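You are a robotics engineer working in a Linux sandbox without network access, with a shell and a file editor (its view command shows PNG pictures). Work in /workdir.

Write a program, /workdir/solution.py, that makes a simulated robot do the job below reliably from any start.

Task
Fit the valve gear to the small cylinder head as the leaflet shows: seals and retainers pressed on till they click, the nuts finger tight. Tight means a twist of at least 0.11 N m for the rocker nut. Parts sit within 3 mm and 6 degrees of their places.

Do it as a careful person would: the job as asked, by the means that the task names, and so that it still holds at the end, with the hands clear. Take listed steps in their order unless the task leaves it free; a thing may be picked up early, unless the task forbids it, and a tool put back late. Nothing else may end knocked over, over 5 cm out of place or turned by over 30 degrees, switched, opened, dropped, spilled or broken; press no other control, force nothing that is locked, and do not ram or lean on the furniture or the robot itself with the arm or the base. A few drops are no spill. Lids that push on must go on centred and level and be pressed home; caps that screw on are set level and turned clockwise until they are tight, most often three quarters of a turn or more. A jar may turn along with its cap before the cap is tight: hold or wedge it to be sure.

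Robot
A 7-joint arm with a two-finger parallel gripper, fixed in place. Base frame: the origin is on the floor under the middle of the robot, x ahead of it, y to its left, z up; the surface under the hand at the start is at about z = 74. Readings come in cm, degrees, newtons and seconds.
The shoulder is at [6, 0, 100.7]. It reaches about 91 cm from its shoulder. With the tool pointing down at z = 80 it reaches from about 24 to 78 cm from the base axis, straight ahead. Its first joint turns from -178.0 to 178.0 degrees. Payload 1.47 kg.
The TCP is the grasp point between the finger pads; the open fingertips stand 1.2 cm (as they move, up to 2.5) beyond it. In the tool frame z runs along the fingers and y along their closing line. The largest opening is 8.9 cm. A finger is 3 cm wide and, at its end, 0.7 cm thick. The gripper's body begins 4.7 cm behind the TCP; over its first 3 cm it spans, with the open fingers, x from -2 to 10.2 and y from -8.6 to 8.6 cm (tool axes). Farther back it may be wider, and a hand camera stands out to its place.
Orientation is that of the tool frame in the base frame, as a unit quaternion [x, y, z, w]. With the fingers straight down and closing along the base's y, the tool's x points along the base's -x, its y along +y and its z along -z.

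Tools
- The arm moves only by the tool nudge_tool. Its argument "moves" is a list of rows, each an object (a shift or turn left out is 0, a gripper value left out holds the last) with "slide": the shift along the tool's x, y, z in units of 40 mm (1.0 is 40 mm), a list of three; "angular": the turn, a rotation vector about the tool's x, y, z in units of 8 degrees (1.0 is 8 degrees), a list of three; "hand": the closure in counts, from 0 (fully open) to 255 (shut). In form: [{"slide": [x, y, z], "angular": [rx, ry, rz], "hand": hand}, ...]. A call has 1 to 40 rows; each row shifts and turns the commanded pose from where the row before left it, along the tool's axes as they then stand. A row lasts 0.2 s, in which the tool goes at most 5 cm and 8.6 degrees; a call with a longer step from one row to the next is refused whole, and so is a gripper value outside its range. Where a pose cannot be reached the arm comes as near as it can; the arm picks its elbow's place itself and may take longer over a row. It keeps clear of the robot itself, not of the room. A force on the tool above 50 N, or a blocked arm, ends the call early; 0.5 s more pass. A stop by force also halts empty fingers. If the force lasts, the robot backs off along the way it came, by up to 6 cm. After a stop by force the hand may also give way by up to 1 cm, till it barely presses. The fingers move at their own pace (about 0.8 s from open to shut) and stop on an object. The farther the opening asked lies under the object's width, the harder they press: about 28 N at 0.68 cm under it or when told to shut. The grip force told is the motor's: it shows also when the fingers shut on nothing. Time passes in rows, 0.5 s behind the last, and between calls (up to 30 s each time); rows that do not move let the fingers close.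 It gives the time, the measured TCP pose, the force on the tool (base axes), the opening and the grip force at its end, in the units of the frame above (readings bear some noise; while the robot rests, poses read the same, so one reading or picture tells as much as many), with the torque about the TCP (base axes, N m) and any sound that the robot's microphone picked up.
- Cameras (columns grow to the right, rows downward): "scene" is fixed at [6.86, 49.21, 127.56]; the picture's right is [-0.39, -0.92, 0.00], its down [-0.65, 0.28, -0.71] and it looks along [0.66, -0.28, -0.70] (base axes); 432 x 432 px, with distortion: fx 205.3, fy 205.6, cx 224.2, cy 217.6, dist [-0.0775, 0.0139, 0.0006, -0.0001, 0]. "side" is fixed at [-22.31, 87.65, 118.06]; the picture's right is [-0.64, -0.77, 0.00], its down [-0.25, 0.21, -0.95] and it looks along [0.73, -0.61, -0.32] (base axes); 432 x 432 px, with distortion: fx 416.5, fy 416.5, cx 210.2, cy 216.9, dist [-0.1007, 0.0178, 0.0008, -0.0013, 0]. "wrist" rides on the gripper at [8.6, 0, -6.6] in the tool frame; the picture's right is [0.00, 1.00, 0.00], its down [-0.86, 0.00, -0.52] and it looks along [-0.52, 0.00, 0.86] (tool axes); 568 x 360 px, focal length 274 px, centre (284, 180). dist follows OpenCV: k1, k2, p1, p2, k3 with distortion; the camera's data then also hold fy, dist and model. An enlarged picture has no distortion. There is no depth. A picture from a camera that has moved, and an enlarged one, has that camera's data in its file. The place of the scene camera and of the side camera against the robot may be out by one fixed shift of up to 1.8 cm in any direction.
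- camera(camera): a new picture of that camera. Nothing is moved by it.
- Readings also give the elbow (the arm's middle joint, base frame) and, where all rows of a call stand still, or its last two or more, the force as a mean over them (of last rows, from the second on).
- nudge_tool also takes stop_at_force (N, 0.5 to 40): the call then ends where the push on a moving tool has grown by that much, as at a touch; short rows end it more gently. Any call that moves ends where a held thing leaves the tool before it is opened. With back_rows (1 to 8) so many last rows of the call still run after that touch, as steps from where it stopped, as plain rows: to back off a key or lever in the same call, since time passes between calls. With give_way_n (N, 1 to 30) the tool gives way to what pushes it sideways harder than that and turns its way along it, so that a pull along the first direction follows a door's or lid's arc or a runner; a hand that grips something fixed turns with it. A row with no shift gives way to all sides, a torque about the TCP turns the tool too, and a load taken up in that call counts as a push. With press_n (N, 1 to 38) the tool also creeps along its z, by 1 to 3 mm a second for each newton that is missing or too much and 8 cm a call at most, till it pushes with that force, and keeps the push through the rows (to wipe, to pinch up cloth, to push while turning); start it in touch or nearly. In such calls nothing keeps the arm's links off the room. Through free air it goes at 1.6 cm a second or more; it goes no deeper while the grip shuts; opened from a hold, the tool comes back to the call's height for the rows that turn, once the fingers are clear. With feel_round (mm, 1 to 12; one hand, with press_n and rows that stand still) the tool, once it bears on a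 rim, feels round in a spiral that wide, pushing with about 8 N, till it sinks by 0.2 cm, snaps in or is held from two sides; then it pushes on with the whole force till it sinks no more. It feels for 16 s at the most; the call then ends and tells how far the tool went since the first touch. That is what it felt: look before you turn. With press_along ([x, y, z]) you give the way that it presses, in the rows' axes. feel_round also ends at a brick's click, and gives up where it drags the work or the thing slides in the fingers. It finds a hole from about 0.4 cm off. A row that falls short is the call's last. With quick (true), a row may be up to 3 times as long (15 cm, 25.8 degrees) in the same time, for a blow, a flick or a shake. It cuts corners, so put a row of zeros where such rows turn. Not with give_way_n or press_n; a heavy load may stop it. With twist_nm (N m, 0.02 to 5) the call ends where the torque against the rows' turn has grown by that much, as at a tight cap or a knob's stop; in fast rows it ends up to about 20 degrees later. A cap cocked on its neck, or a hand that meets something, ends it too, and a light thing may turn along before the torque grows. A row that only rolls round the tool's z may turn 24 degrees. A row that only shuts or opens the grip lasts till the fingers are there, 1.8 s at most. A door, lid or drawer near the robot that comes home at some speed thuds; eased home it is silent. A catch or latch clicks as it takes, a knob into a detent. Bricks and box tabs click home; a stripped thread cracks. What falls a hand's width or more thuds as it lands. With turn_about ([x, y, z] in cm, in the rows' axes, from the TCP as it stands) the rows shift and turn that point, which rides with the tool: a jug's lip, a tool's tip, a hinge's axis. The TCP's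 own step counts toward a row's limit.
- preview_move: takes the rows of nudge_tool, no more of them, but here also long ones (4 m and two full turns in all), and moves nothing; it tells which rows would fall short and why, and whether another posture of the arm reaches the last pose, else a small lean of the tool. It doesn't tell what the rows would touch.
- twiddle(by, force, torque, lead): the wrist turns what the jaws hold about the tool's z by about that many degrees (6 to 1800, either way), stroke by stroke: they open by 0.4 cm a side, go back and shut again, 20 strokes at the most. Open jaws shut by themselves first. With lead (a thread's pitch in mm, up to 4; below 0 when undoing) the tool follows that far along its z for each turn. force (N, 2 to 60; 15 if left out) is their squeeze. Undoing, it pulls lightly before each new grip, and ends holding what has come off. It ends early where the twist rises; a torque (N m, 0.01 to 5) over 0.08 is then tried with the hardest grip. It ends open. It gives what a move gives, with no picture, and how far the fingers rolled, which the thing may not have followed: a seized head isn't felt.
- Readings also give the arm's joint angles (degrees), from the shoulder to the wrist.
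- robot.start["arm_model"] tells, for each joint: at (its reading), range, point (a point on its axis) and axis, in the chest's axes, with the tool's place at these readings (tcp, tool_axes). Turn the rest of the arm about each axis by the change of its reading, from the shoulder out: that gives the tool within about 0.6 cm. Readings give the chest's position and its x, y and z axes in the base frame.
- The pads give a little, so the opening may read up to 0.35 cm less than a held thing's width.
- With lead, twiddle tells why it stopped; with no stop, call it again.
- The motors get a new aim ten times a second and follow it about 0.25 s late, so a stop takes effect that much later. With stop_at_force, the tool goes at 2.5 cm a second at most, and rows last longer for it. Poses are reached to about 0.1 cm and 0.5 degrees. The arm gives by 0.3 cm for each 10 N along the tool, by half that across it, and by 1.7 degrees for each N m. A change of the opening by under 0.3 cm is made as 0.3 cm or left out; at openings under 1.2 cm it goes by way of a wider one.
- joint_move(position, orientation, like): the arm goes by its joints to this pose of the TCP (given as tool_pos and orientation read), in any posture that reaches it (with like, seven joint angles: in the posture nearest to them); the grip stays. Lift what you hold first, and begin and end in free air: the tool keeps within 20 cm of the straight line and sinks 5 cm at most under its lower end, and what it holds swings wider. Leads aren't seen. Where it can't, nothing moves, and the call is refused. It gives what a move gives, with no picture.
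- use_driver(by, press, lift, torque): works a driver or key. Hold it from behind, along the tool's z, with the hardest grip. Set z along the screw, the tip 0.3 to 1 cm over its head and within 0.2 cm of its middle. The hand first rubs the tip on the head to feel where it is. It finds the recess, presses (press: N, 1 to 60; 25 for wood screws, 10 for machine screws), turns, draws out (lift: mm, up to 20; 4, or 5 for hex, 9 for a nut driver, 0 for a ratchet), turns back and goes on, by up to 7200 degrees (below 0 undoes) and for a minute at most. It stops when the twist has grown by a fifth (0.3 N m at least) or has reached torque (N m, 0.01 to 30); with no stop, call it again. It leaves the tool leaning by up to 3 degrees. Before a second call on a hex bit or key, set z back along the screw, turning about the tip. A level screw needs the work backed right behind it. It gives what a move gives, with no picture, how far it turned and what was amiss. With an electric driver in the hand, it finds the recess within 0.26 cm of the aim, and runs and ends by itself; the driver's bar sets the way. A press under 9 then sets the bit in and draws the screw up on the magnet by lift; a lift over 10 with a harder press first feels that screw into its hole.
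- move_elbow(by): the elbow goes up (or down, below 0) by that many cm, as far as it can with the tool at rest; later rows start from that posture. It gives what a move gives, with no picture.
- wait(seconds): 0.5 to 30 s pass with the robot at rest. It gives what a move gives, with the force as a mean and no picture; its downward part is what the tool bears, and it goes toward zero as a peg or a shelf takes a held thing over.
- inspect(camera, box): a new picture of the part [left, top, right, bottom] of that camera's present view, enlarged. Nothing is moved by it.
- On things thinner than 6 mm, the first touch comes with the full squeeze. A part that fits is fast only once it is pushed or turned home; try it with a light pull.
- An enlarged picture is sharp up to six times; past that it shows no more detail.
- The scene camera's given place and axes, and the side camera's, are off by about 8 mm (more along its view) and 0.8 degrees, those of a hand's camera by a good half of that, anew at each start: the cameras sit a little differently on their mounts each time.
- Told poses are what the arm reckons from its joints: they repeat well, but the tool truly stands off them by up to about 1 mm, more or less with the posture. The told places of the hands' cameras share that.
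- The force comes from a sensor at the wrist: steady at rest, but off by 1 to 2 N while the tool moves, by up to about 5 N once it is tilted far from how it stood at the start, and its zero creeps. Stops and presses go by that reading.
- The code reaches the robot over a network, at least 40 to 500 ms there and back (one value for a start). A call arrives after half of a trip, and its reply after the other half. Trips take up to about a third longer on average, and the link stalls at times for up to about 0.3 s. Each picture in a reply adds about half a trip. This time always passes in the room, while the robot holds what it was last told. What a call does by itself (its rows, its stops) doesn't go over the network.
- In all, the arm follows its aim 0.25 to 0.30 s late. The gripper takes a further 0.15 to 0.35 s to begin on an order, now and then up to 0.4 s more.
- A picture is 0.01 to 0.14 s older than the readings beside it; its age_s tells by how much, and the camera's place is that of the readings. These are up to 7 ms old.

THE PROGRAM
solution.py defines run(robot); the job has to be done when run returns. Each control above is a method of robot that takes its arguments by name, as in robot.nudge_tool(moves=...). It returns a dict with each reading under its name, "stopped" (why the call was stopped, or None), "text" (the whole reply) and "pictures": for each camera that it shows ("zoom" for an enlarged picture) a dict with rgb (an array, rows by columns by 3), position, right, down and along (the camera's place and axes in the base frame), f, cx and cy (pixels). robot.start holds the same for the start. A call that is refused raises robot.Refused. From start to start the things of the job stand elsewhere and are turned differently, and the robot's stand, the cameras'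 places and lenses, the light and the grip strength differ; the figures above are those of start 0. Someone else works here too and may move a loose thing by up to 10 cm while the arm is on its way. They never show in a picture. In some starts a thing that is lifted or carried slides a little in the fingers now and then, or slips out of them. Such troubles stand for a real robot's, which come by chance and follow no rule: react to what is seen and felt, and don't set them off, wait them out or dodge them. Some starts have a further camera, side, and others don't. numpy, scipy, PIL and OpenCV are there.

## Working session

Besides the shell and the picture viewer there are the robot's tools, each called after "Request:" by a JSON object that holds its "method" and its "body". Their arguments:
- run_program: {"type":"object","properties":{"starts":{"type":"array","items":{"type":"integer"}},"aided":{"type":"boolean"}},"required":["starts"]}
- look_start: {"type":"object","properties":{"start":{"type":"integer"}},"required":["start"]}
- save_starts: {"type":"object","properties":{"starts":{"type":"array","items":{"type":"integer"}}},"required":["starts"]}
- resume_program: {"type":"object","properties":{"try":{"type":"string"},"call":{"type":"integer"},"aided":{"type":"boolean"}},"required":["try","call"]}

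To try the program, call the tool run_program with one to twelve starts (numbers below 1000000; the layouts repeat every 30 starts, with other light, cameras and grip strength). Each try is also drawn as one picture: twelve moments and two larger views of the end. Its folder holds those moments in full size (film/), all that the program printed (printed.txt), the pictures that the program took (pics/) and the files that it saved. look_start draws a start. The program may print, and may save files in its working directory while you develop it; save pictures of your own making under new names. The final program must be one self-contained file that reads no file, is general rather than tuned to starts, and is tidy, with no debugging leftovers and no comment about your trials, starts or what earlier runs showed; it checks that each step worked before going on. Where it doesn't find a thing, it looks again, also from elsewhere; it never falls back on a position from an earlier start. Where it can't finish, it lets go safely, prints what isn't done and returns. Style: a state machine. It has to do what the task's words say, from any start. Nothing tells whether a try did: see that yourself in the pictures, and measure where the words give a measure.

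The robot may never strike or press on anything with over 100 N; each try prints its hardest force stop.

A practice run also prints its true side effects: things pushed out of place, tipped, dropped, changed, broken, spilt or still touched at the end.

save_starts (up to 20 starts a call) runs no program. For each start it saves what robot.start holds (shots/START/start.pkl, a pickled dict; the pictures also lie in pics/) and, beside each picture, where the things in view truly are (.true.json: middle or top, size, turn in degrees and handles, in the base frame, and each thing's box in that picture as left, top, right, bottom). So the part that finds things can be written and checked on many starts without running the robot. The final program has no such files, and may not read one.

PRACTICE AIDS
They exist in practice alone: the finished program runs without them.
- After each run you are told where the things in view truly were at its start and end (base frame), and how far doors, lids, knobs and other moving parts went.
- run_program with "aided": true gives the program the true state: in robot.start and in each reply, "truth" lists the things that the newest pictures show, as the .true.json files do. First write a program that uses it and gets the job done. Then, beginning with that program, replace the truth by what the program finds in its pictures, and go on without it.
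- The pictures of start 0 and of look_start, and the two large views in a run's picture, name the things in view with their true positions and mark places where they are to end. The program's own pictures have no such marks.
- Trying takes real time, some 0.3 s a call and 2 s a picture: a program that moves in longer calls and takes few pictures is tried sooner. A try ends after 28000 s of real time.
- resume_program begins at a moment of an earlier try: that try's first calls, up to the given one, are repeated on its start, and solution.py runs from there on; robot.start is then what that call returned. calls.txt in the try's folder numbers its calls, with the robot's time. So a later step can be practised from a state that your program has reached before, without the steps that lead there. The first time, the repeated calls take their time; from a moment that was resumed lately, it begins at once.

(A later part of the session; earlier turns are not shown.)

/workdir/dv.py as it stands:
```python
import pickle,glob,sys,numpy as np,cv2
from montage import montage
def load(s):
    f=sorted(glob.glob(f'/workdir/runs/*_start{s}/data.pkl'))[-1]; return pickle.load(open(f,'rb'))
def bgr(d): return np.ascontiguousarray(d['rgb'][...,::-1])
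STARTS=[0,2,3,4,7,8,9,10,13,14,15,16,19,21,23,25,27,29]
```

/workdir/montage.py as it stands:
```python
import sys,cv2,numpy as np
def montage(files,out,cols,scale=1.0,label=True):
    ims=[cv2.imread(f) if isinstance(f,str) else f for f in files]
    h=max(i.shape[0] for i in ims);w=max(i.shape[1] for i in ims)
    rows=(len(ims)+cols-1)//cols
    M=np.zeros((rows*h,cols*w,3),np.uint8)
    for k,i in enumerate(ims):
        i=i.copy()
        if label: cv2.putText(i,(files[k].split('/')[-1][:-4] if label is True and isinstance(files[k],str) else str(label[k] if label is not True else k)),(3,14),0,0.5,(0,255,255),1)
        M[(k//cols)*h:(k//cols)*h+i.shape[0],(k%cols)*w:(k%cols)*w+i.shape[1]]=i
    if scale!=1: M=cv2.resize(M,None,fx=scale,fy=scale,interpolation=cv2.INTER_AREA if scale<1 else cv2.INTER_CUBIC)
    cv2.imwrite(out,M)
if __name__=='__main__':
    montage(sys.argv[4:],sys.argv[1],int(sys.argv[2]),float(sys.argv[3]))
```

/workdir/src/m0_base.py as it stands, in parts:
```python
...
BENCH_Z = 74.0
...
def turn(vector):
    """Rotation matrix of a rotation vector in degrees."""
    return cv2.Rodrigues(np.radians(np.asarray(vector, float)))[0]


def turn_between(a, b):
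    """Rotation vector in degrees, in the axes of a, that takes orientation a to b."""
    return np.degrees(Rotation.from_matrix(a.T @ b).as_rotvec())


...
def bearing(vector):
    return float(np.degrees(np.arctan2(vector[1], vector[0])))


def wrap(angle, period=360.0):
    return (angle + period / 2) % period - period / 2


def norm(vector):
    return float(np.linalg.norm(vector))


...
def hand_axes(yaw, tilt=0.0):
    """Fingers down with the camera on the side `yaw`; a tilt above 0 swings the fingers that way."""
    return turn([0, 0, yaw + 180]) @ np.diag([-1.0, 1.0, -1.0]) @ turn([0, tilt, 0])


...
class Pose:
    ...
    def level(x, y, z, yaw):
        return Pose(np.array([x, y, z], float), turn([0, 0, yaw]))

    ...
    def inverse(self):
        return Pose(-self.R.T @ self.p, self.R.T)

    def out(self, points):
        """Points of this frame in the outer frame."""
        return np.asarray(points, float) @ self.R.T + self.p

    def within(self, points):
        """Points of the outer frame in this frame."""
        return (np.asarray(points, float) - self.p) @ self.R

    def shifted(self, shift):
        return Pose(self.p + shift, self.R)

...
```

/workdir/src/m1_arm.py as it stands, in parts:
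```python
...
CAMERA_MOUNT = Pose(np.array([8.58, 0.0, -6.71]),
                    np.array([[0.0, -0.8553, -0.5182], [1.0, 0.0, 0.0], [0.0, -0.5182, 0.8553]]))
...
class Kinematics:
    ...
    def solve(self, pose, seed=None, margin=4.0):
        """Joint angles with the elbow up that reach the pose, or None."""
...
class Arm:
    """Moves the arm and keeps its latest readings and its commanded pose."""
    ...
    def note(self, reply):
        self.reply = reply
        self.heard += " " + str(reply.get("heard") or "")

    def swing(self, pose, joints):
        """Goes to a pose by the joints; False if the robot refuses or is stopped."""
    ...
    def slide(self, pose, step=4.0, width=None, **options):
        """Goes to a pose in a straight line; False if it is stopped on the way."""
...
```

View /workdir/v/a.png

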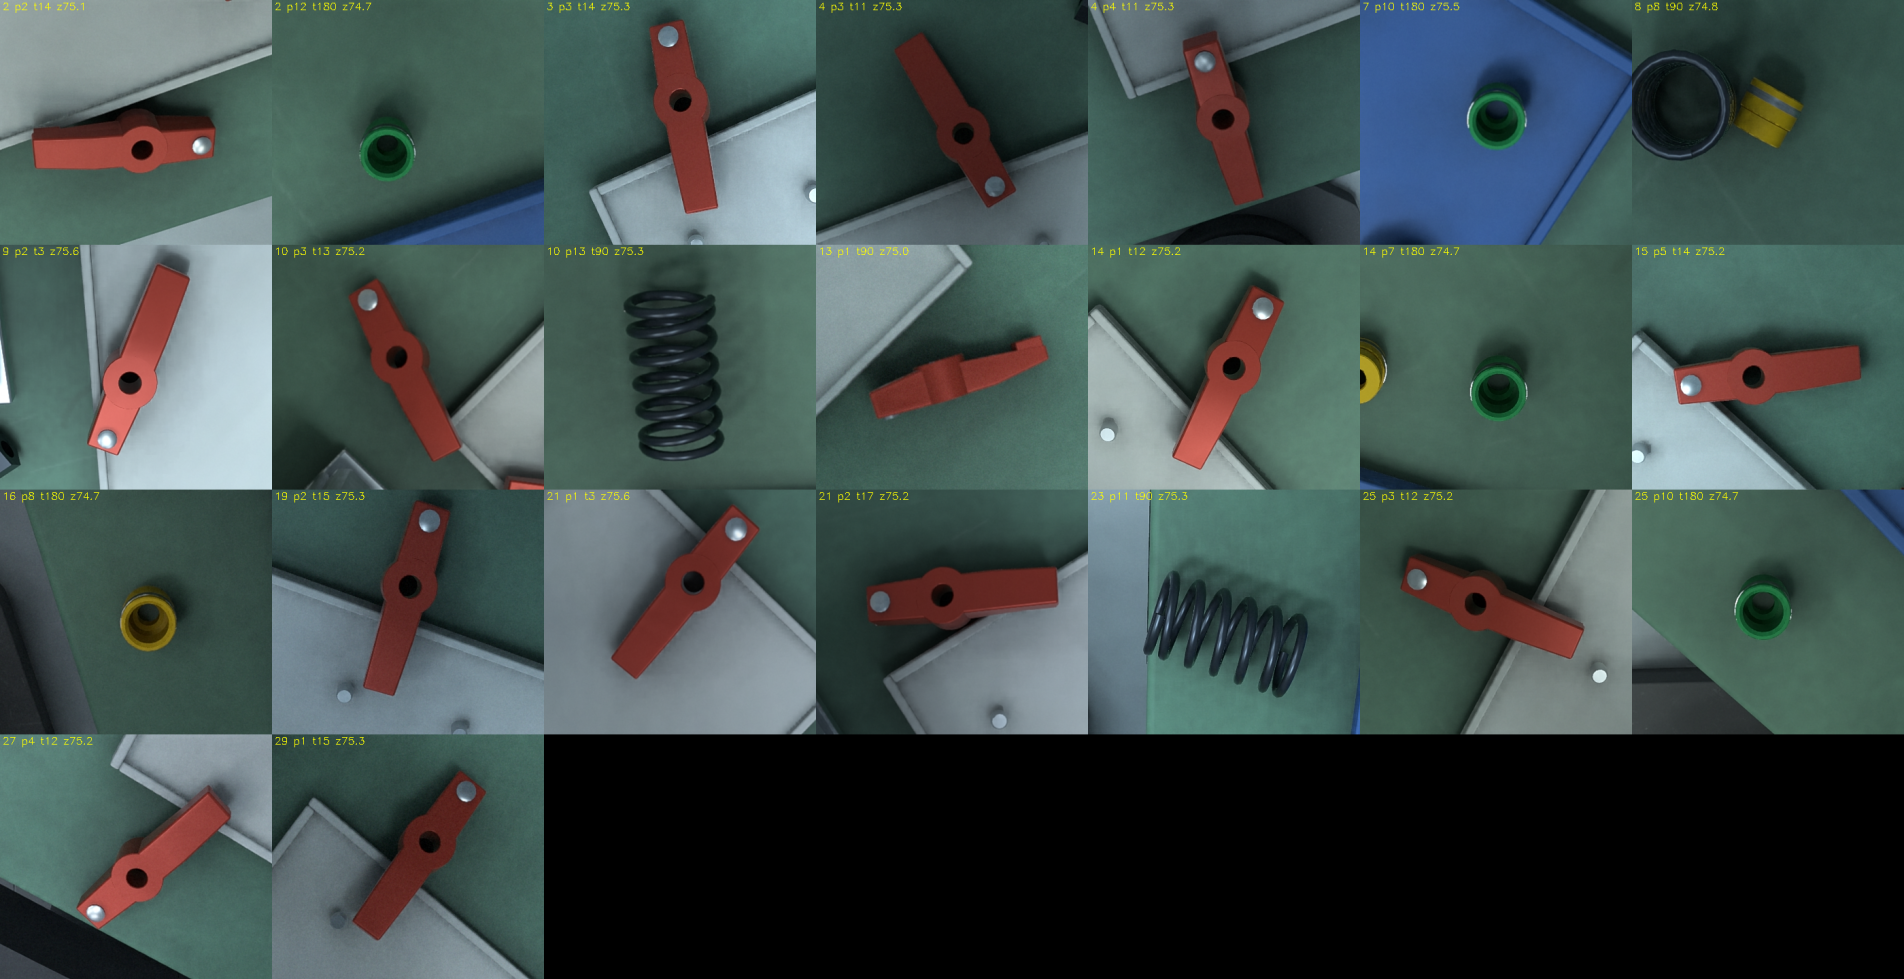

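```bash
cd /workdir && cat > src/m2_head.py <<'EOF'
# ---------------------------------------------------------------------------------------------
# Pictures, the cylinder head and the hand camera's true mounting
# ---------------------------------------------------------------------------------------------

PICTURE = np.array([568, 360])
FOCAL = 274.4

# The head's frame lies in the middle of its deck, x from the valves towards the studs.
DECK_Z = BENCH_Z + 6.71
STATIONS = (-8.82, -2.94, 2.94, 8.82)
PORTS = ("EX", "IN", "IN", "EX")
STEM_X, STEM_TIP = -2.64, 5.85
STUD_X, STUD_TIP = 1.17, 7.8
HOLES = np.array([(-4.667, y, 0) for y in (-11.455, 0, 11.455)]
                 + [(4.667, y, 0) for y in (-11.455, -5.875, 0, 5.875, 11.455)]
                 + [(3.842, y, 0) for y in STATIONS])
HOLE_RADII = np.array([0.39] * 8 + [0.49] * 4)


def disc(diameter):
    size = max(1, int(diameter) // 2 * 2 + 1)
    return cv2.getStructuringElement(cv2.MORPH_ELLIPSE, (size, size))


class View:
    """A picture of the hand camera. `error` is the shared, estimated fault of its mounting."""

    def __init__(self, picture, tool, width, error):
        self.rgb = np.asarray(picture["rgb"])
        self.grey = self.rgb.astype(np.float32).mean(axis=2)
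        self.size = np.array(self.grey.shape[::-1])
        self.f = float(picture["f"])
        self.centre = np.array([picture["cx"], picture["cy"]], float) - 0.5
        left, _, right = np.linalg.svd(np.column_stack([picture["right"], picture["down"], picture["along"]]))
        self.told = Pose(np.array(picture["position"], float), left @ right)
        self.tool, self.width, self.error = tool, width, error
        self.masks = {}

    def camera(self, error=None):
        error = self.error if error is None else error
        return self.told @ Pose(error[:3], turn(error[3:]))

    def project(self, points, camera=None):
        local = (camera or self.camera()).within(points)
        return local[..., :2] / np.maximum(local[..., 2:], 0.5) * self.f + self.centre

    def on_level(self, pixels, z):
        """Where the rays through these pixels meet the height z."""
        camera, pixels = self.camera(), np.asarray(pixels, float)
        rays = np.concatenate([(pixels - self.centre) / self.f, np.ones_like(pixels[..., :1])], -1) @ camera.R.T
        return camera.p + rays * (z - camera.p[2]) / np.minimum(rays[..., 2:], -1e-3)

    def scale(self, point):
        """Pixels per cm at a point."""
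        return self.f / max(self.camera().within(point)[2], 1.0)

    def shows(self, points, border=2):
        pixels = self.project(points)
        return np.all((pixels >= border) & (pixels <= self.size - 1 - border), axis=-1)

    def sample(self, image, points, outside=0.0):
        """Values of an image (of this view's size) at points in space."""
        pixels = self.project(points).astype(np.float32)
        grid = pixels.reshape(-1, pixels.shape[-2], 2)
        values = cv2.remap(image.astype(np.float32), grid[..., 0], grid[..., 1], cv2.INTER_LINEAR, borderValue=outside)
        return values.reshape(pixels.shape[:-1])


def level_grid(frame, x_range, y_range, step):
    """Points of a frame's x-y plane; the first index runs along x."""
    x, y = np.meshgrid(np.arange(*x_range, step), np.arange(*y_range, step), indexing="ij")
    return frame.out(np.stack([x, y, np.zeros_like(x)], -1))


def find_holes(view, head, reach):
    """The deck's holes seen within `reach` of where they are expected, as (number, pixel)."""
    found, step = [], 0.04
    for number, (hole, radius) in enumerate(zip(HOLES, HOLE_RADII)):
        half = radius + reach + 0.25
        grid = level_grid(head.shifted(head.R @ hole), (-half, half), (-half, half), step)
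        patch = view.sample(view.grey, grid, outside=np.nan)
        if np.isnan(patch).mean() > 0.4:
            continue
        bright, dark = np.nanpercentile(patch, 70), np.nanpercentile(patch, 1)
        if dark > 0.5 * bright:
            continue
        blobs = np.nan_to_num(patch, nan=0.0) < 0.45 * bright + 0.55 * dark
        best = None
        for outline in cv2.findContours(blobs.astype(np.uint8), cv2.RETR_LIST, cv2.CHAIN_APPROX_NONE)[0]:
            if len(outline) < 20 or outline.min() == 0 or outline.max() == len(patch) - 1:
                continue
            (column, row), sides, _ = cv2.fitEllipse(outline)
            sides = np.array(sides) * step / 2 / radius
            off = np.hypot(row * step - half, column * step - half)
            if sides.min() > 0.78 and sides.max() < min(1.15, 1.16 * sides.min()) and (best is None or off < best[0]):
                best = off, head.out(hole + [row * step - half, column * step - half, 0])
        if best:
            found.append((number, view.project(best[1])))
    return found


def guess_head(view, facing):
    """The likeliest pose of the hole pattern in a picture taken from afar."""
    step = 0.2
    middle = view.on_level(view.size / 2, DECK_Z)
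    grid = level_grid(Pose.level(*middle, 0), (-60, 60), (-60, 60), step)
    deck = view.sample(view.grey, grid)
    around = cv2.morphologyEx(deck, cv2.MORPH_CLOSE, disc(1.5 / step))
    spots = np.clip(1 - deck / np.maximum(around, 20), 0, 0.5) * (around > 20)
    spots = cv2.dilate(cv2.GaussianBlur(spots, (0, 0), 1.0), disc(3)) - 1.5 * cv2.GaussianBlur(spots, (0, 0), 5.0)
    best, edge = (-np.inf, None), 64
    size = len(spots) - 2 * edge
    for yaw in np.arange(facing - 100, facing + 100, 1.5):
        shifts = np.rint(HOLES @ turn([0, 0, yaw]).T / step).astype(int) + edge
        score = sum(spots[i:i + size, j:j + size] for i, j, _ in shifts)
        i, j = np.unravel_index(score.argmax(), score.shape)
        if score[i, j] > best[0]:
            best = score[i, j], Pose.level(*grid[i + edge, j + edge], yaw)
    return best[1] if best[0] > 1.2 else None


def fit_head(views, head, reach, calibrate=False):
    """The head's pose from its holes, or None; `calibrate` also refines the camera's mounting."""
    error = views[0].error

    def misfit(x):
        pose = Pose.level(*x[:4])
        mounting = x[4:10] if calibrate else error
        rows = [(x[2:3] - DECK_Z) / 0.08]
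        if calibrate:
            rows += [mounting[:3] / 0.4, mounting[3:] / 0.5, x[10:] / 0.04]
        for k, (view, numbers, pixels) in enumerate(seen):
            camera = view.camera(mounting)
            if calibrate:
                camera = camera.shifted(x[10 + 3 * k:13 + 3 * k])
            rows.append((view.project(pose.out(HOLES[numbers]), camera) - pixels).ravel() / 0.35)
        return np.concatenate(rows)

    for reach in (reach, 0.3):
        seen = [(view, find_holes(view, head, reach)) for view in views]
        seen = [(view, [n for n, _ in holes], np.array([p for _, p in holes])) for view, holes in seen if holes]
        if not seen or max(len(numbers) for _, numbers, _ in seen) < 4:
            return None
        start = np.r_[head.p, head.yaw, error, np.zeros(3 * len(seen))] if calibrate else np.r_[head.p, head.yaw]
        fit = least_squares(misfit, start, loss="soft_l1", f_scale=2.0)
        head = Pose.level(*fit.x[:4])
        if calibrate:
            error[:] = fit.x[4:10]
    off = np.concatenate([np.linalg.norm(view.on_level(pixels, head.p[2]) - head.out(HOLES[numbers]), axis=1)
                          for view, numbers, pixels in seen])
    return head if np.percentile(off, 75) < 0.2 else None


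EOF
cat > t_head.py <<'EOF'
import sys,time,pickle
from dv import *
exec(open('src/m0_base.py').read()+open('src/m1_arm.py').read()+open('src/m2_head.py').read())
def V(d,err): return View(d,Pose(*d['tool']),d['width'],err)
if __name__=='__main__':
  cal={}
  for s in STARTS:
    D=load(s); err=np.zeros(6); t0=time.time()
    ov=V(D['over'],err); g=guess_head(ov,bearing(ov.tool.p)); t1=time.time()-t0
    gp,gy=D['guess']
    g2=guess_head(V(D['s1'],err),gy)
    vs=[V(D[k],err) for k in ('s0','s1','s2','s1a','s1b','c0','c1','c2','front','ports') if k in D]
    H=fit_head(vs[1:2],g2,0.6)
    H2=fit_head(vs,H or g2,0.9,True)
    print(s,None if g is None else np.round([*(g.p-H2.p)[:2],wrap(g.yaw-H2.yaw)],1),round(t1,2),H is not None,np.round(H2.p,2),round(H2.yaw,1),err.round(2),[len(find_holes(v,H2,.3)) for v in vs],round(time.time()-t0,1))
    cal[s]=(H2.p,H2.yaw,err.copy())
  pickle.dump(cal,open('cals.pkl','wb'))
EOF
python3 t_head.py
```

```text
0 [ 0.7 -0.4 -0.1] 0.12 True [50.1  20.03 80.62] 0.0 [-0.12  0.05  0.05 -0.32 -0.38  0.09] [2, 6, 4, 3, 6, 8, 3, 9, 4] 0.5Traceback (most recent call last):
  File "/workdir/t_head.py", line 15, in <module>
    print(s,None if g is None else np.round([*(g.p-H2.p)[:2],wrap(g.yaw-H2.yaw)],1),round(t1,2),H is not None,np.round(H2.p,2),round(H2.yaw,1),err.round(2),[len(find_holes(v,H2,.3)) for v in vs],round(time.time()-t0,1))
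                                                   ^^^^
AttributeError: 'NoneType' object has no attribute 'p'
```

```bash
cd /workdir && cat > t_dbg.py <<'EOF'
from t_head import *
D=load(0); err=np.array([-0.12,0.05,0.05,-0.32,-0.38,0.09]); H=Pose.level(50.1,20.03,80.65,0)
ims=[]
for k in ('s0','s1','s1a','s1b','c0','c1','c2','front'):
    v=V(D[k],err); row=[]
    f=dict(find_holes(v,H,.3))
    for n,h in enumerate(HOLES):
        g=level_grid(H.shifted(H.R@h),(-1,1),(-1,1),.025); p=v.sample(v.grey,g)
        p=cv2.cvtColor(np.clip(p*1.3,0,255).astype(np.uint8),cv2.COLOR_GRAY2BGR)
        if n in f: cv2.circle(p,(6,6),4,(0,255,0),-1)
        ims.append(p)
montage(ims,'v/a.png',12,1.3,False)
EOF
python3 t_dbg.py
```

```text
(no output)
```

View /workdir/v/a.png

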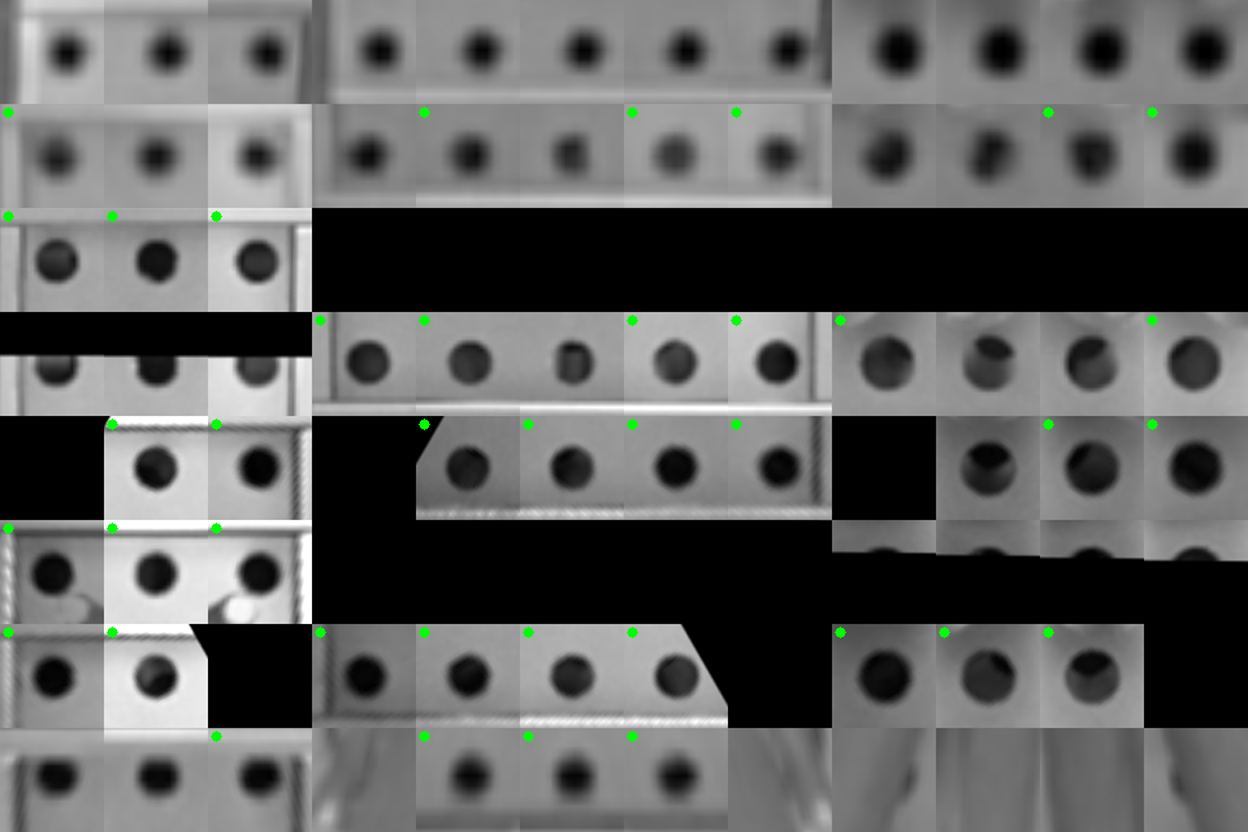

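```bash
cd /workdir && python3 - <<'EOF'
s=open('src/m2_head.py').read()
a=s.index('def find_holes'); b=s.index('def guess_head')
s=s[:a]+'''def find_circle(view, frame, radius, reach, image=None):
    """The middle of a dark, round spot in a frame's x-y plane within `reach` of its origin, or None."""
    image = view.grey if image is None else image
    step, pixel = 0.05, 1 / view.scale(frame.p)
    half = radius + reach + 0.25
    patch = view.sample(image, level_grid(frame, (-half, half + 0.01), (-half, half + 0.01), step))
    spread = np.hypot(*np.mgrid[-1:1:2j * round(radius / step + 5) + 1j, -1:1:2j * round(radius / step + 5) + 1j])
    spread *= round(radius / step + 5) * step
    inner, outer = (spread < radius) & (spread > 0.4 * radius), (spread > radius) & (spread < radius + 0.2)
    contrast = cv2.matchTemplate(np.log(patch + 15), (outer / outer.sum() - inner / inner.sum()).astype(np.float32),
                                 cv2.TM_CCORR)
    middle = (np.array(np.unravel_index(contrast.argmax(), contrast.shape)) + len(spread) // 2) * step - half
    angles = np.linspace(0, 2 * np.pi, 32, endpoint=False)
    spokes = np.column_stack([np.cos(angles), np.sin(angles)])
    span = max(0.12, 1.3 * pixel)
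    radii = np.linspace(max(radius - span, 0.03), radius + span, 25)
    for _ in range(2):
        points = frame.out(np.pad(middle + spokes[:, None] * radii[:, None], ((0, 0), (0, 0), (0, 1))))
        if not view.shows(points).all():
            return None
        profiles = view.sample(image, points)
        rise = np.diff(profiles, axis=1)
        rise = np.maximum(rise - 0.5 * rise.max(axis=1, keepdims=True), 0) + 1e-9
        edges = rise @ (radii[1:] + radii[:-1]) / 2 / rise.sum(axis=1)
        good = profiles[:, 0] < 0.8 * profiles[:, -1]
        terms = np.column_stack([spokes, np.ones(len(spokes))])
        for _ in range(2):
            if good.mean() < 0.75:
                return None
            circle = np.linalg.lstsq(terms[good], edges[good], rcond=None)[0]
            good &= np.abs(terms @ circle - edges) < 0.025 + 0.3 * pixel
        middle = middle + circle[:2]
    if good.mean() < 0.75 or abs(circle[2] - radius) > 0.05 + 0.4 * pixel:
        return None
    return frame.out([*middle, 0])


def find_holes(view, head, reach):
    """The deck's holes seen within `reach` of where they are expected, as (number, pixel)."""
    spots = [find_circle(view, head.shifted(head.R @ hole), radius, reach) if view.shows(head.out(hole)) else None
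             for hole, radius in zip(HOLES, HOLE_RADII)]
    return [(number, view.project(spot)) for number, spot in enumerate(spots) if spot is not None]


'''+s[b:]
open('src/m2_head.py','w').write(s)
s=open('t_head.py').read()
s=s.replace("    print(s,None","    if H2 is None: print(s,'FAIL',g2,H); continue\n    res=[np.array([v.project(H2.out(HOLES[n]))-p for n,p in find_holes(v,H2,.3)]).reshape(-1,2)/v.scale(H2.p) for v in vs]\n    print(s,None").replace("round(time.time()-t0,1))","[round(100*norm(r.mean(0))) if len(r) else -1 for r in res],round(time.time()-t0,1))")
open('t_head.py','w').write(s)
EOF
python3 t_head.py
```

```text
0 FAIL Pose(p=array([50.51449186, 19.62665478, 80.71      ]), R=array([[ 0.99996192, -0.00872654,  0.        ],
       [ 0.00872654,  0.99996192,  0.        ],
       [ 0.        ,  0.        ,  1.        ]])) Pose(p=array([50.44757378, 19.61030523, 80.58250423]), R=array([[ 0.9999974, -0.0022805,  0.       ],
       [ 0.0022805,  0.9999974,  0.       ],
       [ 0.       ,  0.       ,  1.       ]]))
2 FAIL Pose(p=array([48.64453417, 20.98512155, 80.71      ]), R=array([[ 0.70090926, -0.71325045,  0.        ],
       [ 0.71325045,  0.70090926,  0.        ],
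       [ 0.        ,  0.        ,  1.        ]])) Pose(p=array([48.66098629, 21.13501004, 79.75073274]), R=array([[ 0.70279168, -0.71139571,  0.        ],
       [ 0.71139571,  0.70279168,  0.        ],
       [ 0.        ,  0.        ,  1.        ]]))
3 FAIL Pose(p=array([ 60.31254651, -19.93161974,  80.71      ]), R=array([[ 0.99996192,  0.00872654,  0.        ],
       [-0.00872654,  0.99996192,  0.        ],
       [ 0.        ,  0.        ,  1.        ]])) Pose(p=array([ 60.26166722, -19.94433726,  80.42229419]), R=array([[ 9.99999888e-01, -4.73735266e-04,  0.00000000e+00],
       [ 4.73735266e-04,  9.99999888e-01,  0.00000000e+00],
       [ 0.00000000e+00,  0.00000000e+00,  1.00000000e+00]]))
4 [0.4 0.  0.7] 0.08 True [65.01  4.88 80.81] -0.0 [ 0.13  0.44 -0.97  0.15 -0.51  0.01] [12, 12, 12, 3, 9, 11, 12, 12, 7, 2] [28, 13, 17, 1, 13, 3, 2, 4, 7, 9] 0.7
7 FAIL Pose(p=array([50.25962062,  9.73246233, 80.71      ]), R=array([[1., 0., 0.],
       [0., 1., 0.],
       [0., 0., 1.]])) Pose(p=array([50.27289325,  9.82278677, 80.80780565]), R=array([[ 9.99999800e-01, -6.32829906e-04,  0.00000000e+00],
       [ 6.32829906e-04,  9.99999800e-01,  0.00000000e+00],
       [ 0.00000000e+00,  0.00000000e+00,  1.00000000e+00]]))
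8 FAIL Pose(p=array([42.69840977, 35.62772448, 80.71      ]), R=array([[ 0.70090926, -0.71325045,  0.        ],
       [ 0.71325045,  0.70090926,  0.        ],
       [ 0.        ,  0.        ,  1.        ]])) Pose(p=array([42.56889281, 35.63263656, 81.05793356]), R=array([[ 0.70561172, -0.70859869,  0.        ],
       [ 0.70859869,  0.70561172,  0.        ],
       [ 0.        ,  0.        ,  1.        ]]))
9 [-0.  -0.5  0.7] 0.09 True [ 24.84 -53.    80.65] -45.0 [ 0.21  0.21  0.3  -0.1  -0.37 -0.51] [10, 12, 12, 3, 9, 9, 3, 8, 6] [28, 3, 19, 2, 4, 1, 3, 2, 1] 0.6
10 [-0.5  0.3 -0.2] 0.09 True [63.62  7.14 80.63] 45.1 [-0.22 -0.16 -0.75 -0.05  0.24 -0.17] [10, 12, 12, 12, 0, 12, 6] [7, 2, 28, 3, -1, 3, 3] 0.5
13 FAIL Pose(p=array([56.32730707, 27.86754976, 80.71      ]), R=array([[ 0.7193398 , -0.69465837,  0.        ],
       [ 0.69465837,  0.7193398 ,  0.        ],
       [ 0.        ,  0.        ,  1.        ]])) Pose(p=array([56.54151403, 28.03377078, 79.53798806]), R=array([[ 0.71001606, -0.70418548,  0.        ],
       [ 0.70418548,  0.71001606,  0.        ],
       [ 0.        ,  0.        ,  1.        ]]))
14 [-0.4 -0.1  1.4] 0.09 True [42.48 35.33 80.79] 44.8 [-0.03 -0.38 -0.55 -0.03  0.18  0.43] [12, 12, 12, 3, 9, 11, 12, 11, 3, 3] [23, 3, 22, 1, 3, 0, 4, 0, 5, 5] 0.7
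15 FAIL Pose(p=array([44.50953159, 24.98065647, 80.71      ]), R=array([[ 0.99996192,  0.00872654,  0.        ],
       [-0.00872654,  0.99996192,  0.        ],
       [ 0.        ,  0.        ,  1.        ]])) Pose(p=array([44.5758044 , 25.0099851 , 80.38270408]), R=array([[ 9.99999992e-01,  1.23725122e-04,  0.00000000e+00],
       [-1.23725122e-04,  9.99999992e-01,  0.00000000e+00],
       [ 0.00000000e+00,  0.00000000e+00,  1.00000000e+00]]))
16 FAIL Pose(p=array([60.19508167, -0.43895322, 80.71      ]), R=array([[ 0.99996192, -0.00872654,  0.        ],
       [ 0.00872654,  0.99996192,  0.        ],
       [ 0.        ,  0.        ,  1.        ]])) Pose(p=array([60.15701972, -0.5201281 , 80.29033116]), R=array([[ 0.99999892,  0.00147173,  0.        ],
       [-0.00147173,  0.99999892,  0.        ],
       [ 0.        ,  0.        ,  1.        ]]))
19 FAIL Pose(p=array([42.65991416, 42.75615896, 80.71      ]), R=array([[ 0.70090926, -0.71325045,  0.        ],
       [ 0.71325045,  0.70090926,  0.        ],
       [ 0.        ,  0.        ,  1.        ]])) Pose(p=array([42.71295278, 42.86690049, 80.47079092]), R=array([[ 0.70733578, -0.70687771,  0.        ],
       [ 0.70687771,  0.70733578,  0.        ],
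       [ 0.        ,  0.        ,  1.        ]]))
21 FAIL Pose(p=array([ 60.76616434, -15.39107233,  80.71      ]), R=array([[ 0.99996192, -0.00872654,  0.        ],
       [ 0.00872654,  0.99996192,  0.        ],
       [ 0.        ,  0.        ,  1.        ]])) Pose(p=array([ 60.77561838, -15.30648643,  80.78015412]), R=array([[ 0.999998  ,  0.00199925,  0.        ],
       [-0.00199925,  0.999998  ,  0.        ],
       [ 0.        ,  0.        ,  1.        ]]))
23 FAIL Pose(p=array([54.3593045 ,  4.82579351, 80.71      ]), R=array([[ 0.99996192, -0.00872654,  0.        ],
       [ 0.00872654,  0.99996192,  0.        ],
       [ 0.        ,  0.        ,  1.        ]])) Pose(p=array([54.61141702,  4.90237078, 79.1326401 ]), R=array([[ 0.9999776 , -0.00669308,  0.        ],
       [ 0.00669308,  0.9999776 ,  0.        ],
       [ 0.        ,  0.        ,  1.        ]]))
25 FAIL Pose(p=array([42.5550763 , 42.56782649, 80.71      ]), R=array([[ 0.70090926, -0.71325045,  0.        ],
       [ 0.71325045,  0.70090926,  0.        ],
       [ 0.        ,  0.        ,  1.        ]])) Pose(p=array([42.63535922, 42.69107345, 80.30297864]), R=array([[ 0.70834767, -0.70586371,  0.        ],
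       [ 0.70586371,  0.70834767,  0.        ],
       [ 0.        ,  0.        ,  1.        ]]))
27 FAIL Pose(p=array([40.0919838 , 29.02876284, 80.71      ]), R=array([[ 0.99996192, -0.00872654,  0.        ],
       [ 0.00872654,  0.99996192,  0.        ],
       [ 0.        ,  0.        ,  1.        ]])) Pose(p=array([40.1540023 , 29.05381874, 80.150722  ]), R=array([[ 0.99999944,  0.0010628 ,  0.        ],
       [-0.0010628 ,  0.99999944,  0.        ],
       [ 0.        ,  0.        ,  1.        ]]))
29 FAIL Pose(p=array([56.64787554, 20.98587926, 80.71      ]), R=array([[ 0.70090926, -0.71325045,  0.        ],
       [ 0.71325045,  0.70090926,  0.        ],
       [ 0.        ,  0.        ,  1.        ]])) Pose(p=array([56.79705739, 21.11703235, 79.90073058]), R=array([[ 0.70927616, -0.70493072,  0.        ],
       [ 0.70493072,  0.70927616,  0.        ],
       [ 0.        ,  0.        ,  1.        ]]))
```

```bash
cd /workdir && cat > t_dbg.py <<'EOF'
from t_head import *
np.set_printoptions(suppress=True,linewidth=200)
for s in STARTS:
    D=load(s); err=np.zeros(6); gp,gy=D['guess']
    names=[k for k in ('s0','s1','s2','s1a','s1b','c0','c1','c2','front','ports') if k in D]
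    seen=[]
    g=guess_head(V(D['s1'],err),gy)
    for k in names:
        v=V(D[k],err); h=find_holes(v,g,1.0)
        if len(h)>=3: seen.append((k,v,[n for n,_ in h],np.array([p for _,p in h])))
    def mis(x,mode,split=False):
        pose=Pose.level(*x[:4]); rows=[]
        for k,v,n,p in seen:
            q=(v.project(pose.out(HOLES[n]),v.camera(x[4:10]))-v.centre)/v.f
            z=v.f>280
            if mode>=1: q=q*(1+x[10])
            if mode>=2 and not z: q=q*(1+x[11]*(q**2).sum(1,keepdims=True))*(1+x[12])
            rows.append((q*v.f+v.centre-p).ravel())
        return rows if split else np.concatenate(rows+[(x[2:3]-80.71)/.3,x[4:7]*.5])
    out=[]
    for mode in (0,1,2):
        f=least_squares(mis,np.r_[g.p,g.yaw,np.zeros(9)],args=(mode,),loss='soft_l1',f_scale=.5)
        out.append((np.median(np.abs(f.fun)).round(2),f.x[2].round(2),f.x[10:].round(4).tolist()))
        if mode==1: e=f.x[4:10].round(2)
    print(s,D['s1']['f'],[(float(a),float(b),c[:i*2-1 if i else 0]) for i,(a,b,c) in enumerate(out)],e)
print(D['s1'].keys())
EOF
python3 t_dbg.py
```

```text
0 274.4 [(0.23, 80.6, []), (0.19, 80.58, [0.009]), (0.23, 80.56, [-0.0017, 0.0009, 0.0052])] [-0.13  0.09 -0.13 -0.19 -0.37  0.13]
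2 274.4 [(0.28, 80.69, []), (0.28, 80.7, [-0.0061]), (0.32, 80.68, [-0.0171, -0.0014, 0.0082])] [-0.12  0.56 -0.28  0.5   0.04  0.31]
3 274.4 [(0.28, 80.52, []), (0.28, 80.49, [0.0108]), (0.27, 80.6, [0.0037, 0.0031, 0.0043])] [-0.29  0.03 -0.38 -0.25  0.28  0.01]
4 274.4 [(0.29, 80.8, []), (0.24, 80.82, [0.0097]), (0.24, 80.82, [0.012, 0.0006, -0.0039])] [ 0.12  0.44 -1.2   0.17 -0.49 -0.01]
7 274.4 [(0.18, 80.96, []), (0.19, 80.96, [0.0123]), (0.21, 81.0, [0.0041, 0.0048, 0.0016])] [ 0.17  0.42 -0.06  0.36 -0.4  -0.08]
8 274.4 [(0.25, 80.68, []), (0.25, 80.61, [0.0078]), (0.27, 80.59, [-0.004, -0.0013, 0.0068])] [-0.03  0.41  0.84  0.36  0.1   0.12]
9 274.4 [(0.17, 80.65, []), (0.17, 80.64, [0.0058]), (0.21, 80.62, [-0.0035, 0.0021, 0.0038])] [ 0.24  0.28  0.25  0.07 -0.39 -0.58]
10 274.4 [(0.23, 80.64, []), (0.22, 80.64, [0.0009]), (0.17, 80.63, [-0.0076, 0.0019, 0.0077])] [-0.08 -0.12 -0.7   0.06  0.18 -0.02]
13 274.4 [(0.24, 80.58, []), (0.22, 80.55, [0.0088]), (0.26, 80.54, [-0.0015, 0.0023, 0.004])] [-0.23  0.42 -1.07  0.6   0.01 -0.26]
14 274.4 [(0.17, 80.89, []), (0.17, 80.89, [0.0088]), (0.17, 80.93, [0.0015, 0.0038, 0.0019])] [-0.05 -0.21 -0.84  0.21  0.2   0.48]
15 274.4 [(0.22, 80.87, []), (0.24, 80.88, [0.0127]), (0.24, 80.92, [0.0021, 0.0066, 0.0019])] [ 0.    0.58 -0.69  1.03  0.06  0.06]
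16 274.4 [(0.17, 81.04, []), (0.17, 81.05, [0.0124]), (0.18, 81.09, [0.0034, 0.0058, 0.0009])] [-0.19  0.59 -1.05  0.6  -0.31 -0.11]
19 274.4 [(0.23, 80.87, []), (0.25, 80.88, [0.0197]), (0.21, 80.94, [0.0037, 0.0085, 0.0022])] [-0.09  0.88 -0.81  0.41  0.24 -0.17]
21 274.4 [(0.18, 80.61, []), (0.15, 80.6, [0.0118]), (0.2, 80.63, [0.0075, -0.0004, 0.0052])] [ 0.02  0.39  0.16 -0.18 -0.34 -0.11]
23 274.4 [(0.18, 80.9, []), (0.18, 80.92, [0.017]), (0.21, 80.96, [0.0034, 0.0087, 0.0016])] [ 0.15  0.45 -2.25  0.93 -0.41  0.22]
25 274.4 [(0.22, 80.9, []), (0.22, 80.92, [0.0137]), (0.21, 80.96, [0.0037, 0.0062, 0.0013])] [-0.06  0.81 -0.89  0.48  0.19  0.01]
27 274.4 [(0.3, 80.91, []), (0.35, 80.94, [0.0103]), (0.39, 80.98, [0.0032, 0.002, 0.0037])] [-0.61  0.34 -0.96  0.15 -0.22 -0.17]
29 274.4 [(0.23, 80.96, []), (0.25, 80.98, [0.0156]), (0.23, 81.03, [0.0045, 0.0056, 0.0033])] [-0.15  0.77 -1.42  0.74 -0.16 -0.09]
dict_keys(['position', 'right', 'down', 'along', 'f', 'cx', 'cy', 'age_s', 'rgb', 'tool', 'width'])
```

```bash
cd /workdir && cat > t_dbg.py <<'EOF'
from t_head import *
np.set_printoptions(suppress=True,linewidth=200)
for s in (23,16,4):
    D=load(s); err=np.zeros(6); gp,gy=D['guess']
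    names=[k for k in ('over','s0','s1','s2','s1a','s1b','c0','c1','c2','front','ports') if k in D]
    seen=[]
    g=guess_head(V(D['s1'],err),gy)
    for k in names:
        v=V(D[k],err); h=find_holes(v,g,1.0)
        if len(h)>=3: seen.append((k,v,[n for n,_ in h],np.array([p for _,p in h])))
    def mis(x,split=False):
        pose=Pose.level(*x[:4]); rows=[]
        for k,v,n,p in seen:
            rows.append((v.project(pose.out(HOLES[n]),v.camera(x[4:10]))-p))
        return rows if split else np.concatenate([r.ravel() for r in rows]+[(x[2:3]-80.71)/.3,x[4:7]*.5])
    f=least_squares(mis,np.r_[g.p,g.yaw,np.zeros(6)],loss='soft_l1',f_scale=.5); print(s,f.x.round(2))
    for (k,v,n,p),r in zip(seen,mis(f.x,True)):
        A=np.c_[p-p.mean(0),np.ones(len(p))]; c=np.linalg.lstsq(A,r,rcond=None)[0]
        tl=Pose(*D[k]['tool'])@CAMERA_MOUNT
        print('  ',k,len(n),'at',p.mean(0).round(),'mean',r.mean(0).round(2),'scale%',(100*c[0,0]).round(2),(100*c[1,1]).round(2),'rot',(100*c[0,1]).round(2),(100*c[1,0]).round(2),'res',(r-A@c).std().round(2),D[k]['age_s'],(v.told.p-tl.p).round(2),turn_between(tl.R,v.told.R).round(2))
EOF
python3 t_dbg.py
```

```text
23 [55.07  5.11 80.9   0.11  0.18  0.29 -1.65  0.7  -0.46  0.21]
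   over 12 at [278. 156.] mean [ 0.15 -0.29] scale% 0.86 0.8 rot -0.14 -0.02 res 0.1 0.021 [0.14 0.06 0.07] [0.19 0.09 0.08]
   s0 10 at [130. 117.] mean [1.56 0.16] scale% 0.52 0.44 rot 0.09 -0.32 res 0.05 0.032 [0.17 0.05 0.05] [ 0.21 -0.05  0.04]
   s1 12 at [284. 120.] mean [-0.01 -0.08] scale% 0.63 0.58 rot -0.04 0.12 res 0.11 0.038 [0.13 0.07 0.01] [ 0.1   0.06 -0.09]
   s2 12 at [450. 118.] mean [-1.16  0.17] scale% 0.71 0.64 rot 0.03 0.42 res 0.06 0.024 [0.15 0.07 0.01] [ 0.16  0.05 -0.07]
   s1a 3 at [284.  97.] mean [-0.02  0.42] scale% 5.71 -104.68 rot -0.53 940.09 res 0.0 0.022 [0.14 0.07 0.01] [ 0.1   0.06 -0.09]
   s1b 9 at [284. 256.] mean [ 0.08 -0.19] scale% 0.57 2.33 rot 0.03 -0.07 res 0.08 0.03 [0.14 0.07 0.01] [ 0.1   0.06 -0.09]
   c0 9 at [283. 168.] mean [-0.02  0.13] scale% 0.28 0.52 rot 0.01 0.03 res 0.06 0.032 [-0.04  0.06  0.06] [ 0.1  -0.01 -0.26]
   c1 12 at [283. 121.] mean [0.08 0.02] scale% 0.26 0.56 rot -0.03 0.06 res 0.06 0.028 [ 0.09  0.06 -0.03] [0.24 0.02 0.09]
   c2 8 at [314. 157.] mean [-0.08 -0.08] scale% 0.55 1.18 rot 0.98 0.27 res 0.05 0.043 [ 0.04  0.1  -0.03] [0.02 0.03 0.09]
   front 3 at [282.  75.] mean [-0.08 -0.  ] scale% 0.3 -100.01 rot -0.92 0.72 res 0.0 0.044 [0.16 0.06 0.04] [ 0.11  0.12 -0.06]
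   ports 3 at [281. 156.] mean [-0.1  0.1] scale% 3.47 -103.32 rot -0.92 372.21 res 0.0 0.041 [0.16 0.07 0.05] [ 0.1   0.13 -0.07]
16 [60.1  -0.05 81.03 -0.01 -0.14  0.44 -0.56  0.41 -0.39 -0.13]
   over 11 at [457. 187.] mean [-0.8  -0.21] scale% 1.09 1.16 rot 0.0 0.37 res 0.06 0.035 [0.16 0.04 0.07] [ 0.14  0.15 -0.05]
   s0 12 at [117. 114.] mean [1.07 0.03] scale% 0.61 0.69 rot 0.02 -0.53 res 0.03 0.03 [ 0.2  -0.04  0.06] [ 0.1   0.06 -0.06]
   s1 12 at [285. 115.] mean [ 0.21 -0.02] scale% 0.71 0.76 rot -0.0 0.22 res 0.08 0.017 [ 0.19 -0.03  0.06] [ 0.06 -0.01 -0.09]
   s2 12 at [456. 114.] mean [-0.9   0.04] scale% 0.97 0.88 rot 0.03 0.45 res 0.04 0.03 [ 0.17 -0.03  0.05] [ 0.12  0.06 -0.08]
   s1a 3 at [288.  90.] mean [0.39 0.53] scale% 0.72 -99.95 rot -0.08 -60.46 res 0.0 0.048 [ 0.19 -0.03  0.05] [ 0.04  0.   -0.09]
   s1b 9 at [289. 242.] mean [ 0.47 -0.12] scale% 0.68 2.83 rot -0.0 -0.34 res 0.08 0.02 [ 0.19 -0.03  0.05] [ 0.05  0.   -0.09]
   c0 10 at [274. 154.] mean [0.   0.21] scale% 0.58 0.67 rot 0.01 -0.01 res 0.06 0.034 [ 0.03 -0.12 -0.02] [ 0.01 -0.07 -0.06]
   c1 12 at [287. 114.] mean [-0.1  -0.06] scale% 0.43 0.72 rot 0.0 0.11 res 0.06 0.019 [ 0.11 -0.03  0.03] [ 0.2  -0.03  0.02]
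   c2 10 at [301. 153.] mean [-0.06  0.05] scale% 0.44 0.6 rot -0.03 0.09 res 0.04 0.028 [0.   0.03 0.04] [0.09 0.06 0.01]
   front 3 at [286.  66.] mean [-0.05  0.05] scale% -1.03 -98.46 rot -0.25 -615.19 res 0.0 0.023 [ 0.23 -0.01  0.1 ] [ 0.09  0.07 -0.09]
   ports 3 at [290. 139.] mean [-0.07  0.02] scale% -0.02 -99.54 rot -0.23 -202.39 res 0.0 0.044 [0.23 0.   0.1 ] [ 0.08  0.08 -0.1 ]
4 [65.    4.9  80.81 -0.03  0.19  0.37 -0.83  0.09 -0.61 -0.04]
   over 9 at [502. 192.] mean [-0.5  -0.28] scale% 0.99 1.01 rot 0.22 0.07 res 0.09 0.132 [0.1  0.11 0.02] [ 0.01 -0.03  0.02]
   s0 12 at [140. 124.] mean [ 1.32 -0.34] scale% 0.81 0.83 rot -0.12 -0.12 res 0.06 0.121 [0.13 0.05 0.04] [0.07 0.07 0.1 ]
   s1 12 at [307. 123.] mean [ 0.77 -0.43] scale% 0.87 0.61 rot 0.04 0.06 res 0.08 0.113 [0.16 0.06 0.04] [-0.02  0.04 -0.04]
   s2 12 at [476. 123.] mean [-0.06 -0.06] scale% 0.85 0.65 rot 0.11 0.1 res 0.04 0.134 [0.13 0.03 0.04] [0.16 0.02 0.03]
   s1a 3 at [340. 112.] mean [0.33 0.41] scale% -6.04 -91.85 rot 1.58 486.13 res 0.0 0.116 [0.17 0.06 0.05] [ 0.    0.1  -0.24]
   s1b 9 at [342. 263.] mean [-1.16  0.66] scale% 0.62 2.36 rot 0.43 -0.74 res 0.06 0.13 [ 0.21 -0.03  0.06] [ 0.03  0.18 -0.38]
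   c0 11 at [261. 109.] mean [-0.03 -0.2 ] scale% 0.26 0.4 rot -0.03 -0.04 res 0.08 0.14 [ 0.05 -0.02 -0.01] [0.08 0.09 0.04]
   c1 12 at [320. 130.] mean [0.1  0.08] scale% 0.25 0.33 rot -0.16 0.2 res 0.06 0.115 [ 0.15 -0.   -0.  ] [ 0.09 -0.01  0.  ]
   c2 12 at [272. 155.] mean [0.24 0.18] scale% 0.26 0.41 rot -0.03 0.19 res 0.04 0.137 [ 0.05  0.06 -0.01] [ 0.08 -0.17 -0.06]
   front 7 at [306.  39.] mean [-0.5  -0.02] scale% 0.49 0.49 rot -0.05 0.04 res 0.02 0.134 [0.14 0.03 0.07] [ 0.14  0.03 -0.03]
```

```bash
cd /workdir && cat > exp.py <<'EOF'
def run(robot):
    arm=Arm(robot); K=arm.model; np.set_printoptions(suppress=True,linewidth=200)
    log=open('log.txt','w')
    def P(*a): print(*a,file=log,flush=True)
    def cam():
        d=robot.camera(camera='wrist')['pictures']['wrist']; u,_,v=np.linalg.svd(np.c_[d['right'],d['down'],d['along']]); return Pose(np.array(d['position']),u@v)
    def e(a,b): return np.r_[a.p-b.p,b.R@turn_between(b.R,a.R)].round(2)
    for i,(p,y,t) in enumerate((([50,0,110],0,0),([50,10,110],120,0),([50,-10,110],-120,0),([45,20,120],20,30),([55,5,106],20,30),([60,5,106],0,0))):
        G=Pose(np.array(p,float),hand_axes(y,t))
        if i<4: arm.swing(G,K.solve(G))
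        else: arm.slide(G)
        a=arm.pose; c=cam(); arm.note(robot.wait(seconds=1)); b=arm.pose; c2=cam(); arm.note(robot.wait(seconds=1)); b2=arm.pose
        P(i,'end',e(a,G),'wait',e(b,G),e(b2,G)[:3],'cam',e(c@CAMERA_MOUNT.inverse(),G),'mount',b.within(c2.p).round(2),turn_between(b.R@CAMERA_MOUNT.R,c2.R).round(2))
EOF
cat src/m0_base.py src/m1_arm.py exp.py > solution.py
```

```text
(no output)
```

Request:
{"method": "run_program", "body": {"starts": [23,16]}}

```text
start 23: the program ran to its end; ended at 48 s after 30 calls; force stops 0; side effects: none; picture: runs/020_start23/film.png
truly, at the start (base frame, cm): checking spring middle [42.0, 50.4, 76.2], turned -137.0 degrees; rocker arm middle [40.0, -6.8, 74.8], turned 151.0 degrees; checking spring middle [36.4, 41.8, 75.3], turned -105.0 degrees; rocker arm middle [41.7, 9.0, 74.8], turned 49.0 degrees; checking spring middle [40.0, 16.2, 76.2], turned 94.0 degrees; rocker arm middle [63.4, -36.5, 74.8], turned 91.0 degrees; checking spring middle [35.6, 20.0, 76.2], turned -81.0 degrees; rocker arm middle [47.1, -40.2, 74.8], turned 102.0 degrees; stem seal middle [64.5, 36.3, 74.7], turned 98.0 degrees; spring retainer middle [50.0, 41.1, 75.8], turned -90.0 degrees; rocker nut middle [62.1, -13.3, 74.8], turned -130.0 degrees; stem seal middle [36.3, 28.2, 74.7], turned 148.0 degrees; spring retainer middle [50.0, 35.7, 75.8], turned -90.0 degrees; rocker nut middle [45.4, -6.8, 74.8], turned -110.0 degrees; stem seal middle [68.7, 42.9, 74.7], turned -62.0 degrees; spring retainer middle [50.0, 30.3, 75.8], turned -90.0 degrees
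truly, at the end (base frame, cm): checking spring middle [42.0, 50.4, 76.2], turned -137.0 degrees; rocker arm middle [40.0, -6.8, 74.8], turned 151.0 degrees; checking spring middle [36.4, 41.8, 75.3], turned -105.0 degrees; rocker arm middle [41.7, 9.0, 74.8], turned 49.0 degrees; checking spring middle [40.0, 16.2, 76.2], turned 94.0 degrees; rocker arm middle [63.4, -36.5, 74.8], turned 91.0 degrees; checking spring middle [35.6, 20.0, 76.2], turned -81.0 degrees; rocker arm middle [47.1, -40.2, 74.8], turned 102.0 degrees; stem seal middle [64.5, 36.3, 74.7], turned 98.0 degrees; spring retainer middle [50.0, 41.1, 75.8], turned -90.0 degrees; rocker nut middle [62.1, -13.3, 74.8], turned -130.0 degrees; stem seal middle [36.3, 28.2, 74.7], turned 148.0 degrees; spring retainer middle [50.0, 35.7, 75.8], turned -90.0 degrees; rocker nut middle [45.4, -6.8, 74.8], turned -110.0 degrees; stem seal middle [68.7, 42.9, 74.7], turned -62.0 degrees; spring retainer middle [50.0, 30.3, 75.8], turned -90.0 degrees

start 16: the program ran to its end; ended at 52 s after 30 calls; force stops 0; side effects: none; picture: runs/020_start16/film.png
truly, at the start (base frame, cm): checking spring middle [64.8, 48.5, 76.2], turned 28.0 degrees; rocker arm middle [55.0, -22.8, 75.6], turned -165.0 degrees; checking spring middle [44.7, 11.3, 76.2], turned -106.0 degrees; rocker arm middle [68.9, -42.7, 74.8], turned 78.0 degrees; checking spring middle [46.4, -12.8, 76.2], turned 164.0 degrees; rocker arm middle [51.1, -33.1, 75.6], turned 159.0 degrees; checking spring middle [62.4, 30.1, 77.0], turned -18.0 degrees; rocker arm middle [54.1, -45.3, 74.8], turned -154.0 degrees; stem seal middle [42.7, 29.2, 74.7], turned 5.0 degrees; spring retainer middle [55.0, 36.1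, 75.8], turned -90.0 degrees; rocker nut middle [47.8, -2.9, 74.8], turned -73.0 degrees; stem seal middle [41.6, 24.7, 74.7], turned -17.0 degrees; spring retainer middle [55.0, 30.7, 75.8], turned -90.0 degrees; rocker nut middle [42.6, -1.5, 74.8], turned 31.0 degrees; stem seal middle [53.7, 47.9, 74.7], turned -175.0 degrees; spring retainer middle [55.0, 25.3, 75.8], turned -90.0 degrees
truly, at the end (base frame, cm): checking spring middle [64.8, 48.5, 76.2], turned 28.0 degrees; rocker arm middle [55.0, -22.8, 75.6], turned -165.0 degrees; checking spring middle [44.7, 11.3, 76.2], turned -106.0 degrees; rocker arm middle [68.9, -42.7, 74.8], turned 78.0 degrees; checking spring middle [46.4, -12.8, 76.2], turned 164.0 degrees; rocker arm middle [51.1, -33.1, 75.6], turned 159.0 degrees; checking spring middle [62.4, 30.1, 77.0], turned -18.0 degrees; rocker arm middle [54.1, -45.3, 74.8], turned -154.0 degrees; stem seal middle [42.7, 29.2, 74.7], turned 5.0 degrees; spring retainer middle [55.0, 36.1, 75.8], turned -90.0 degrees; rocker nut middle [47.8, -2.9, 74.8], turned -73.0 degrees; stem seal middle [41.6, 24.7, 74.7], turned -17.0 degrees; spring retainer middle [55.0, 30.7, 75.8], turned -90.0 degrees; rocker nut middle [42.6, -1.5, 74.8], turned 31.0 degrees; stem seal middle [53.7, 47.9, 74.7], turned -175.0 degrees; spring retainer middle [55.0, 25.3, 75.8], turned -90.0 degrees
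```

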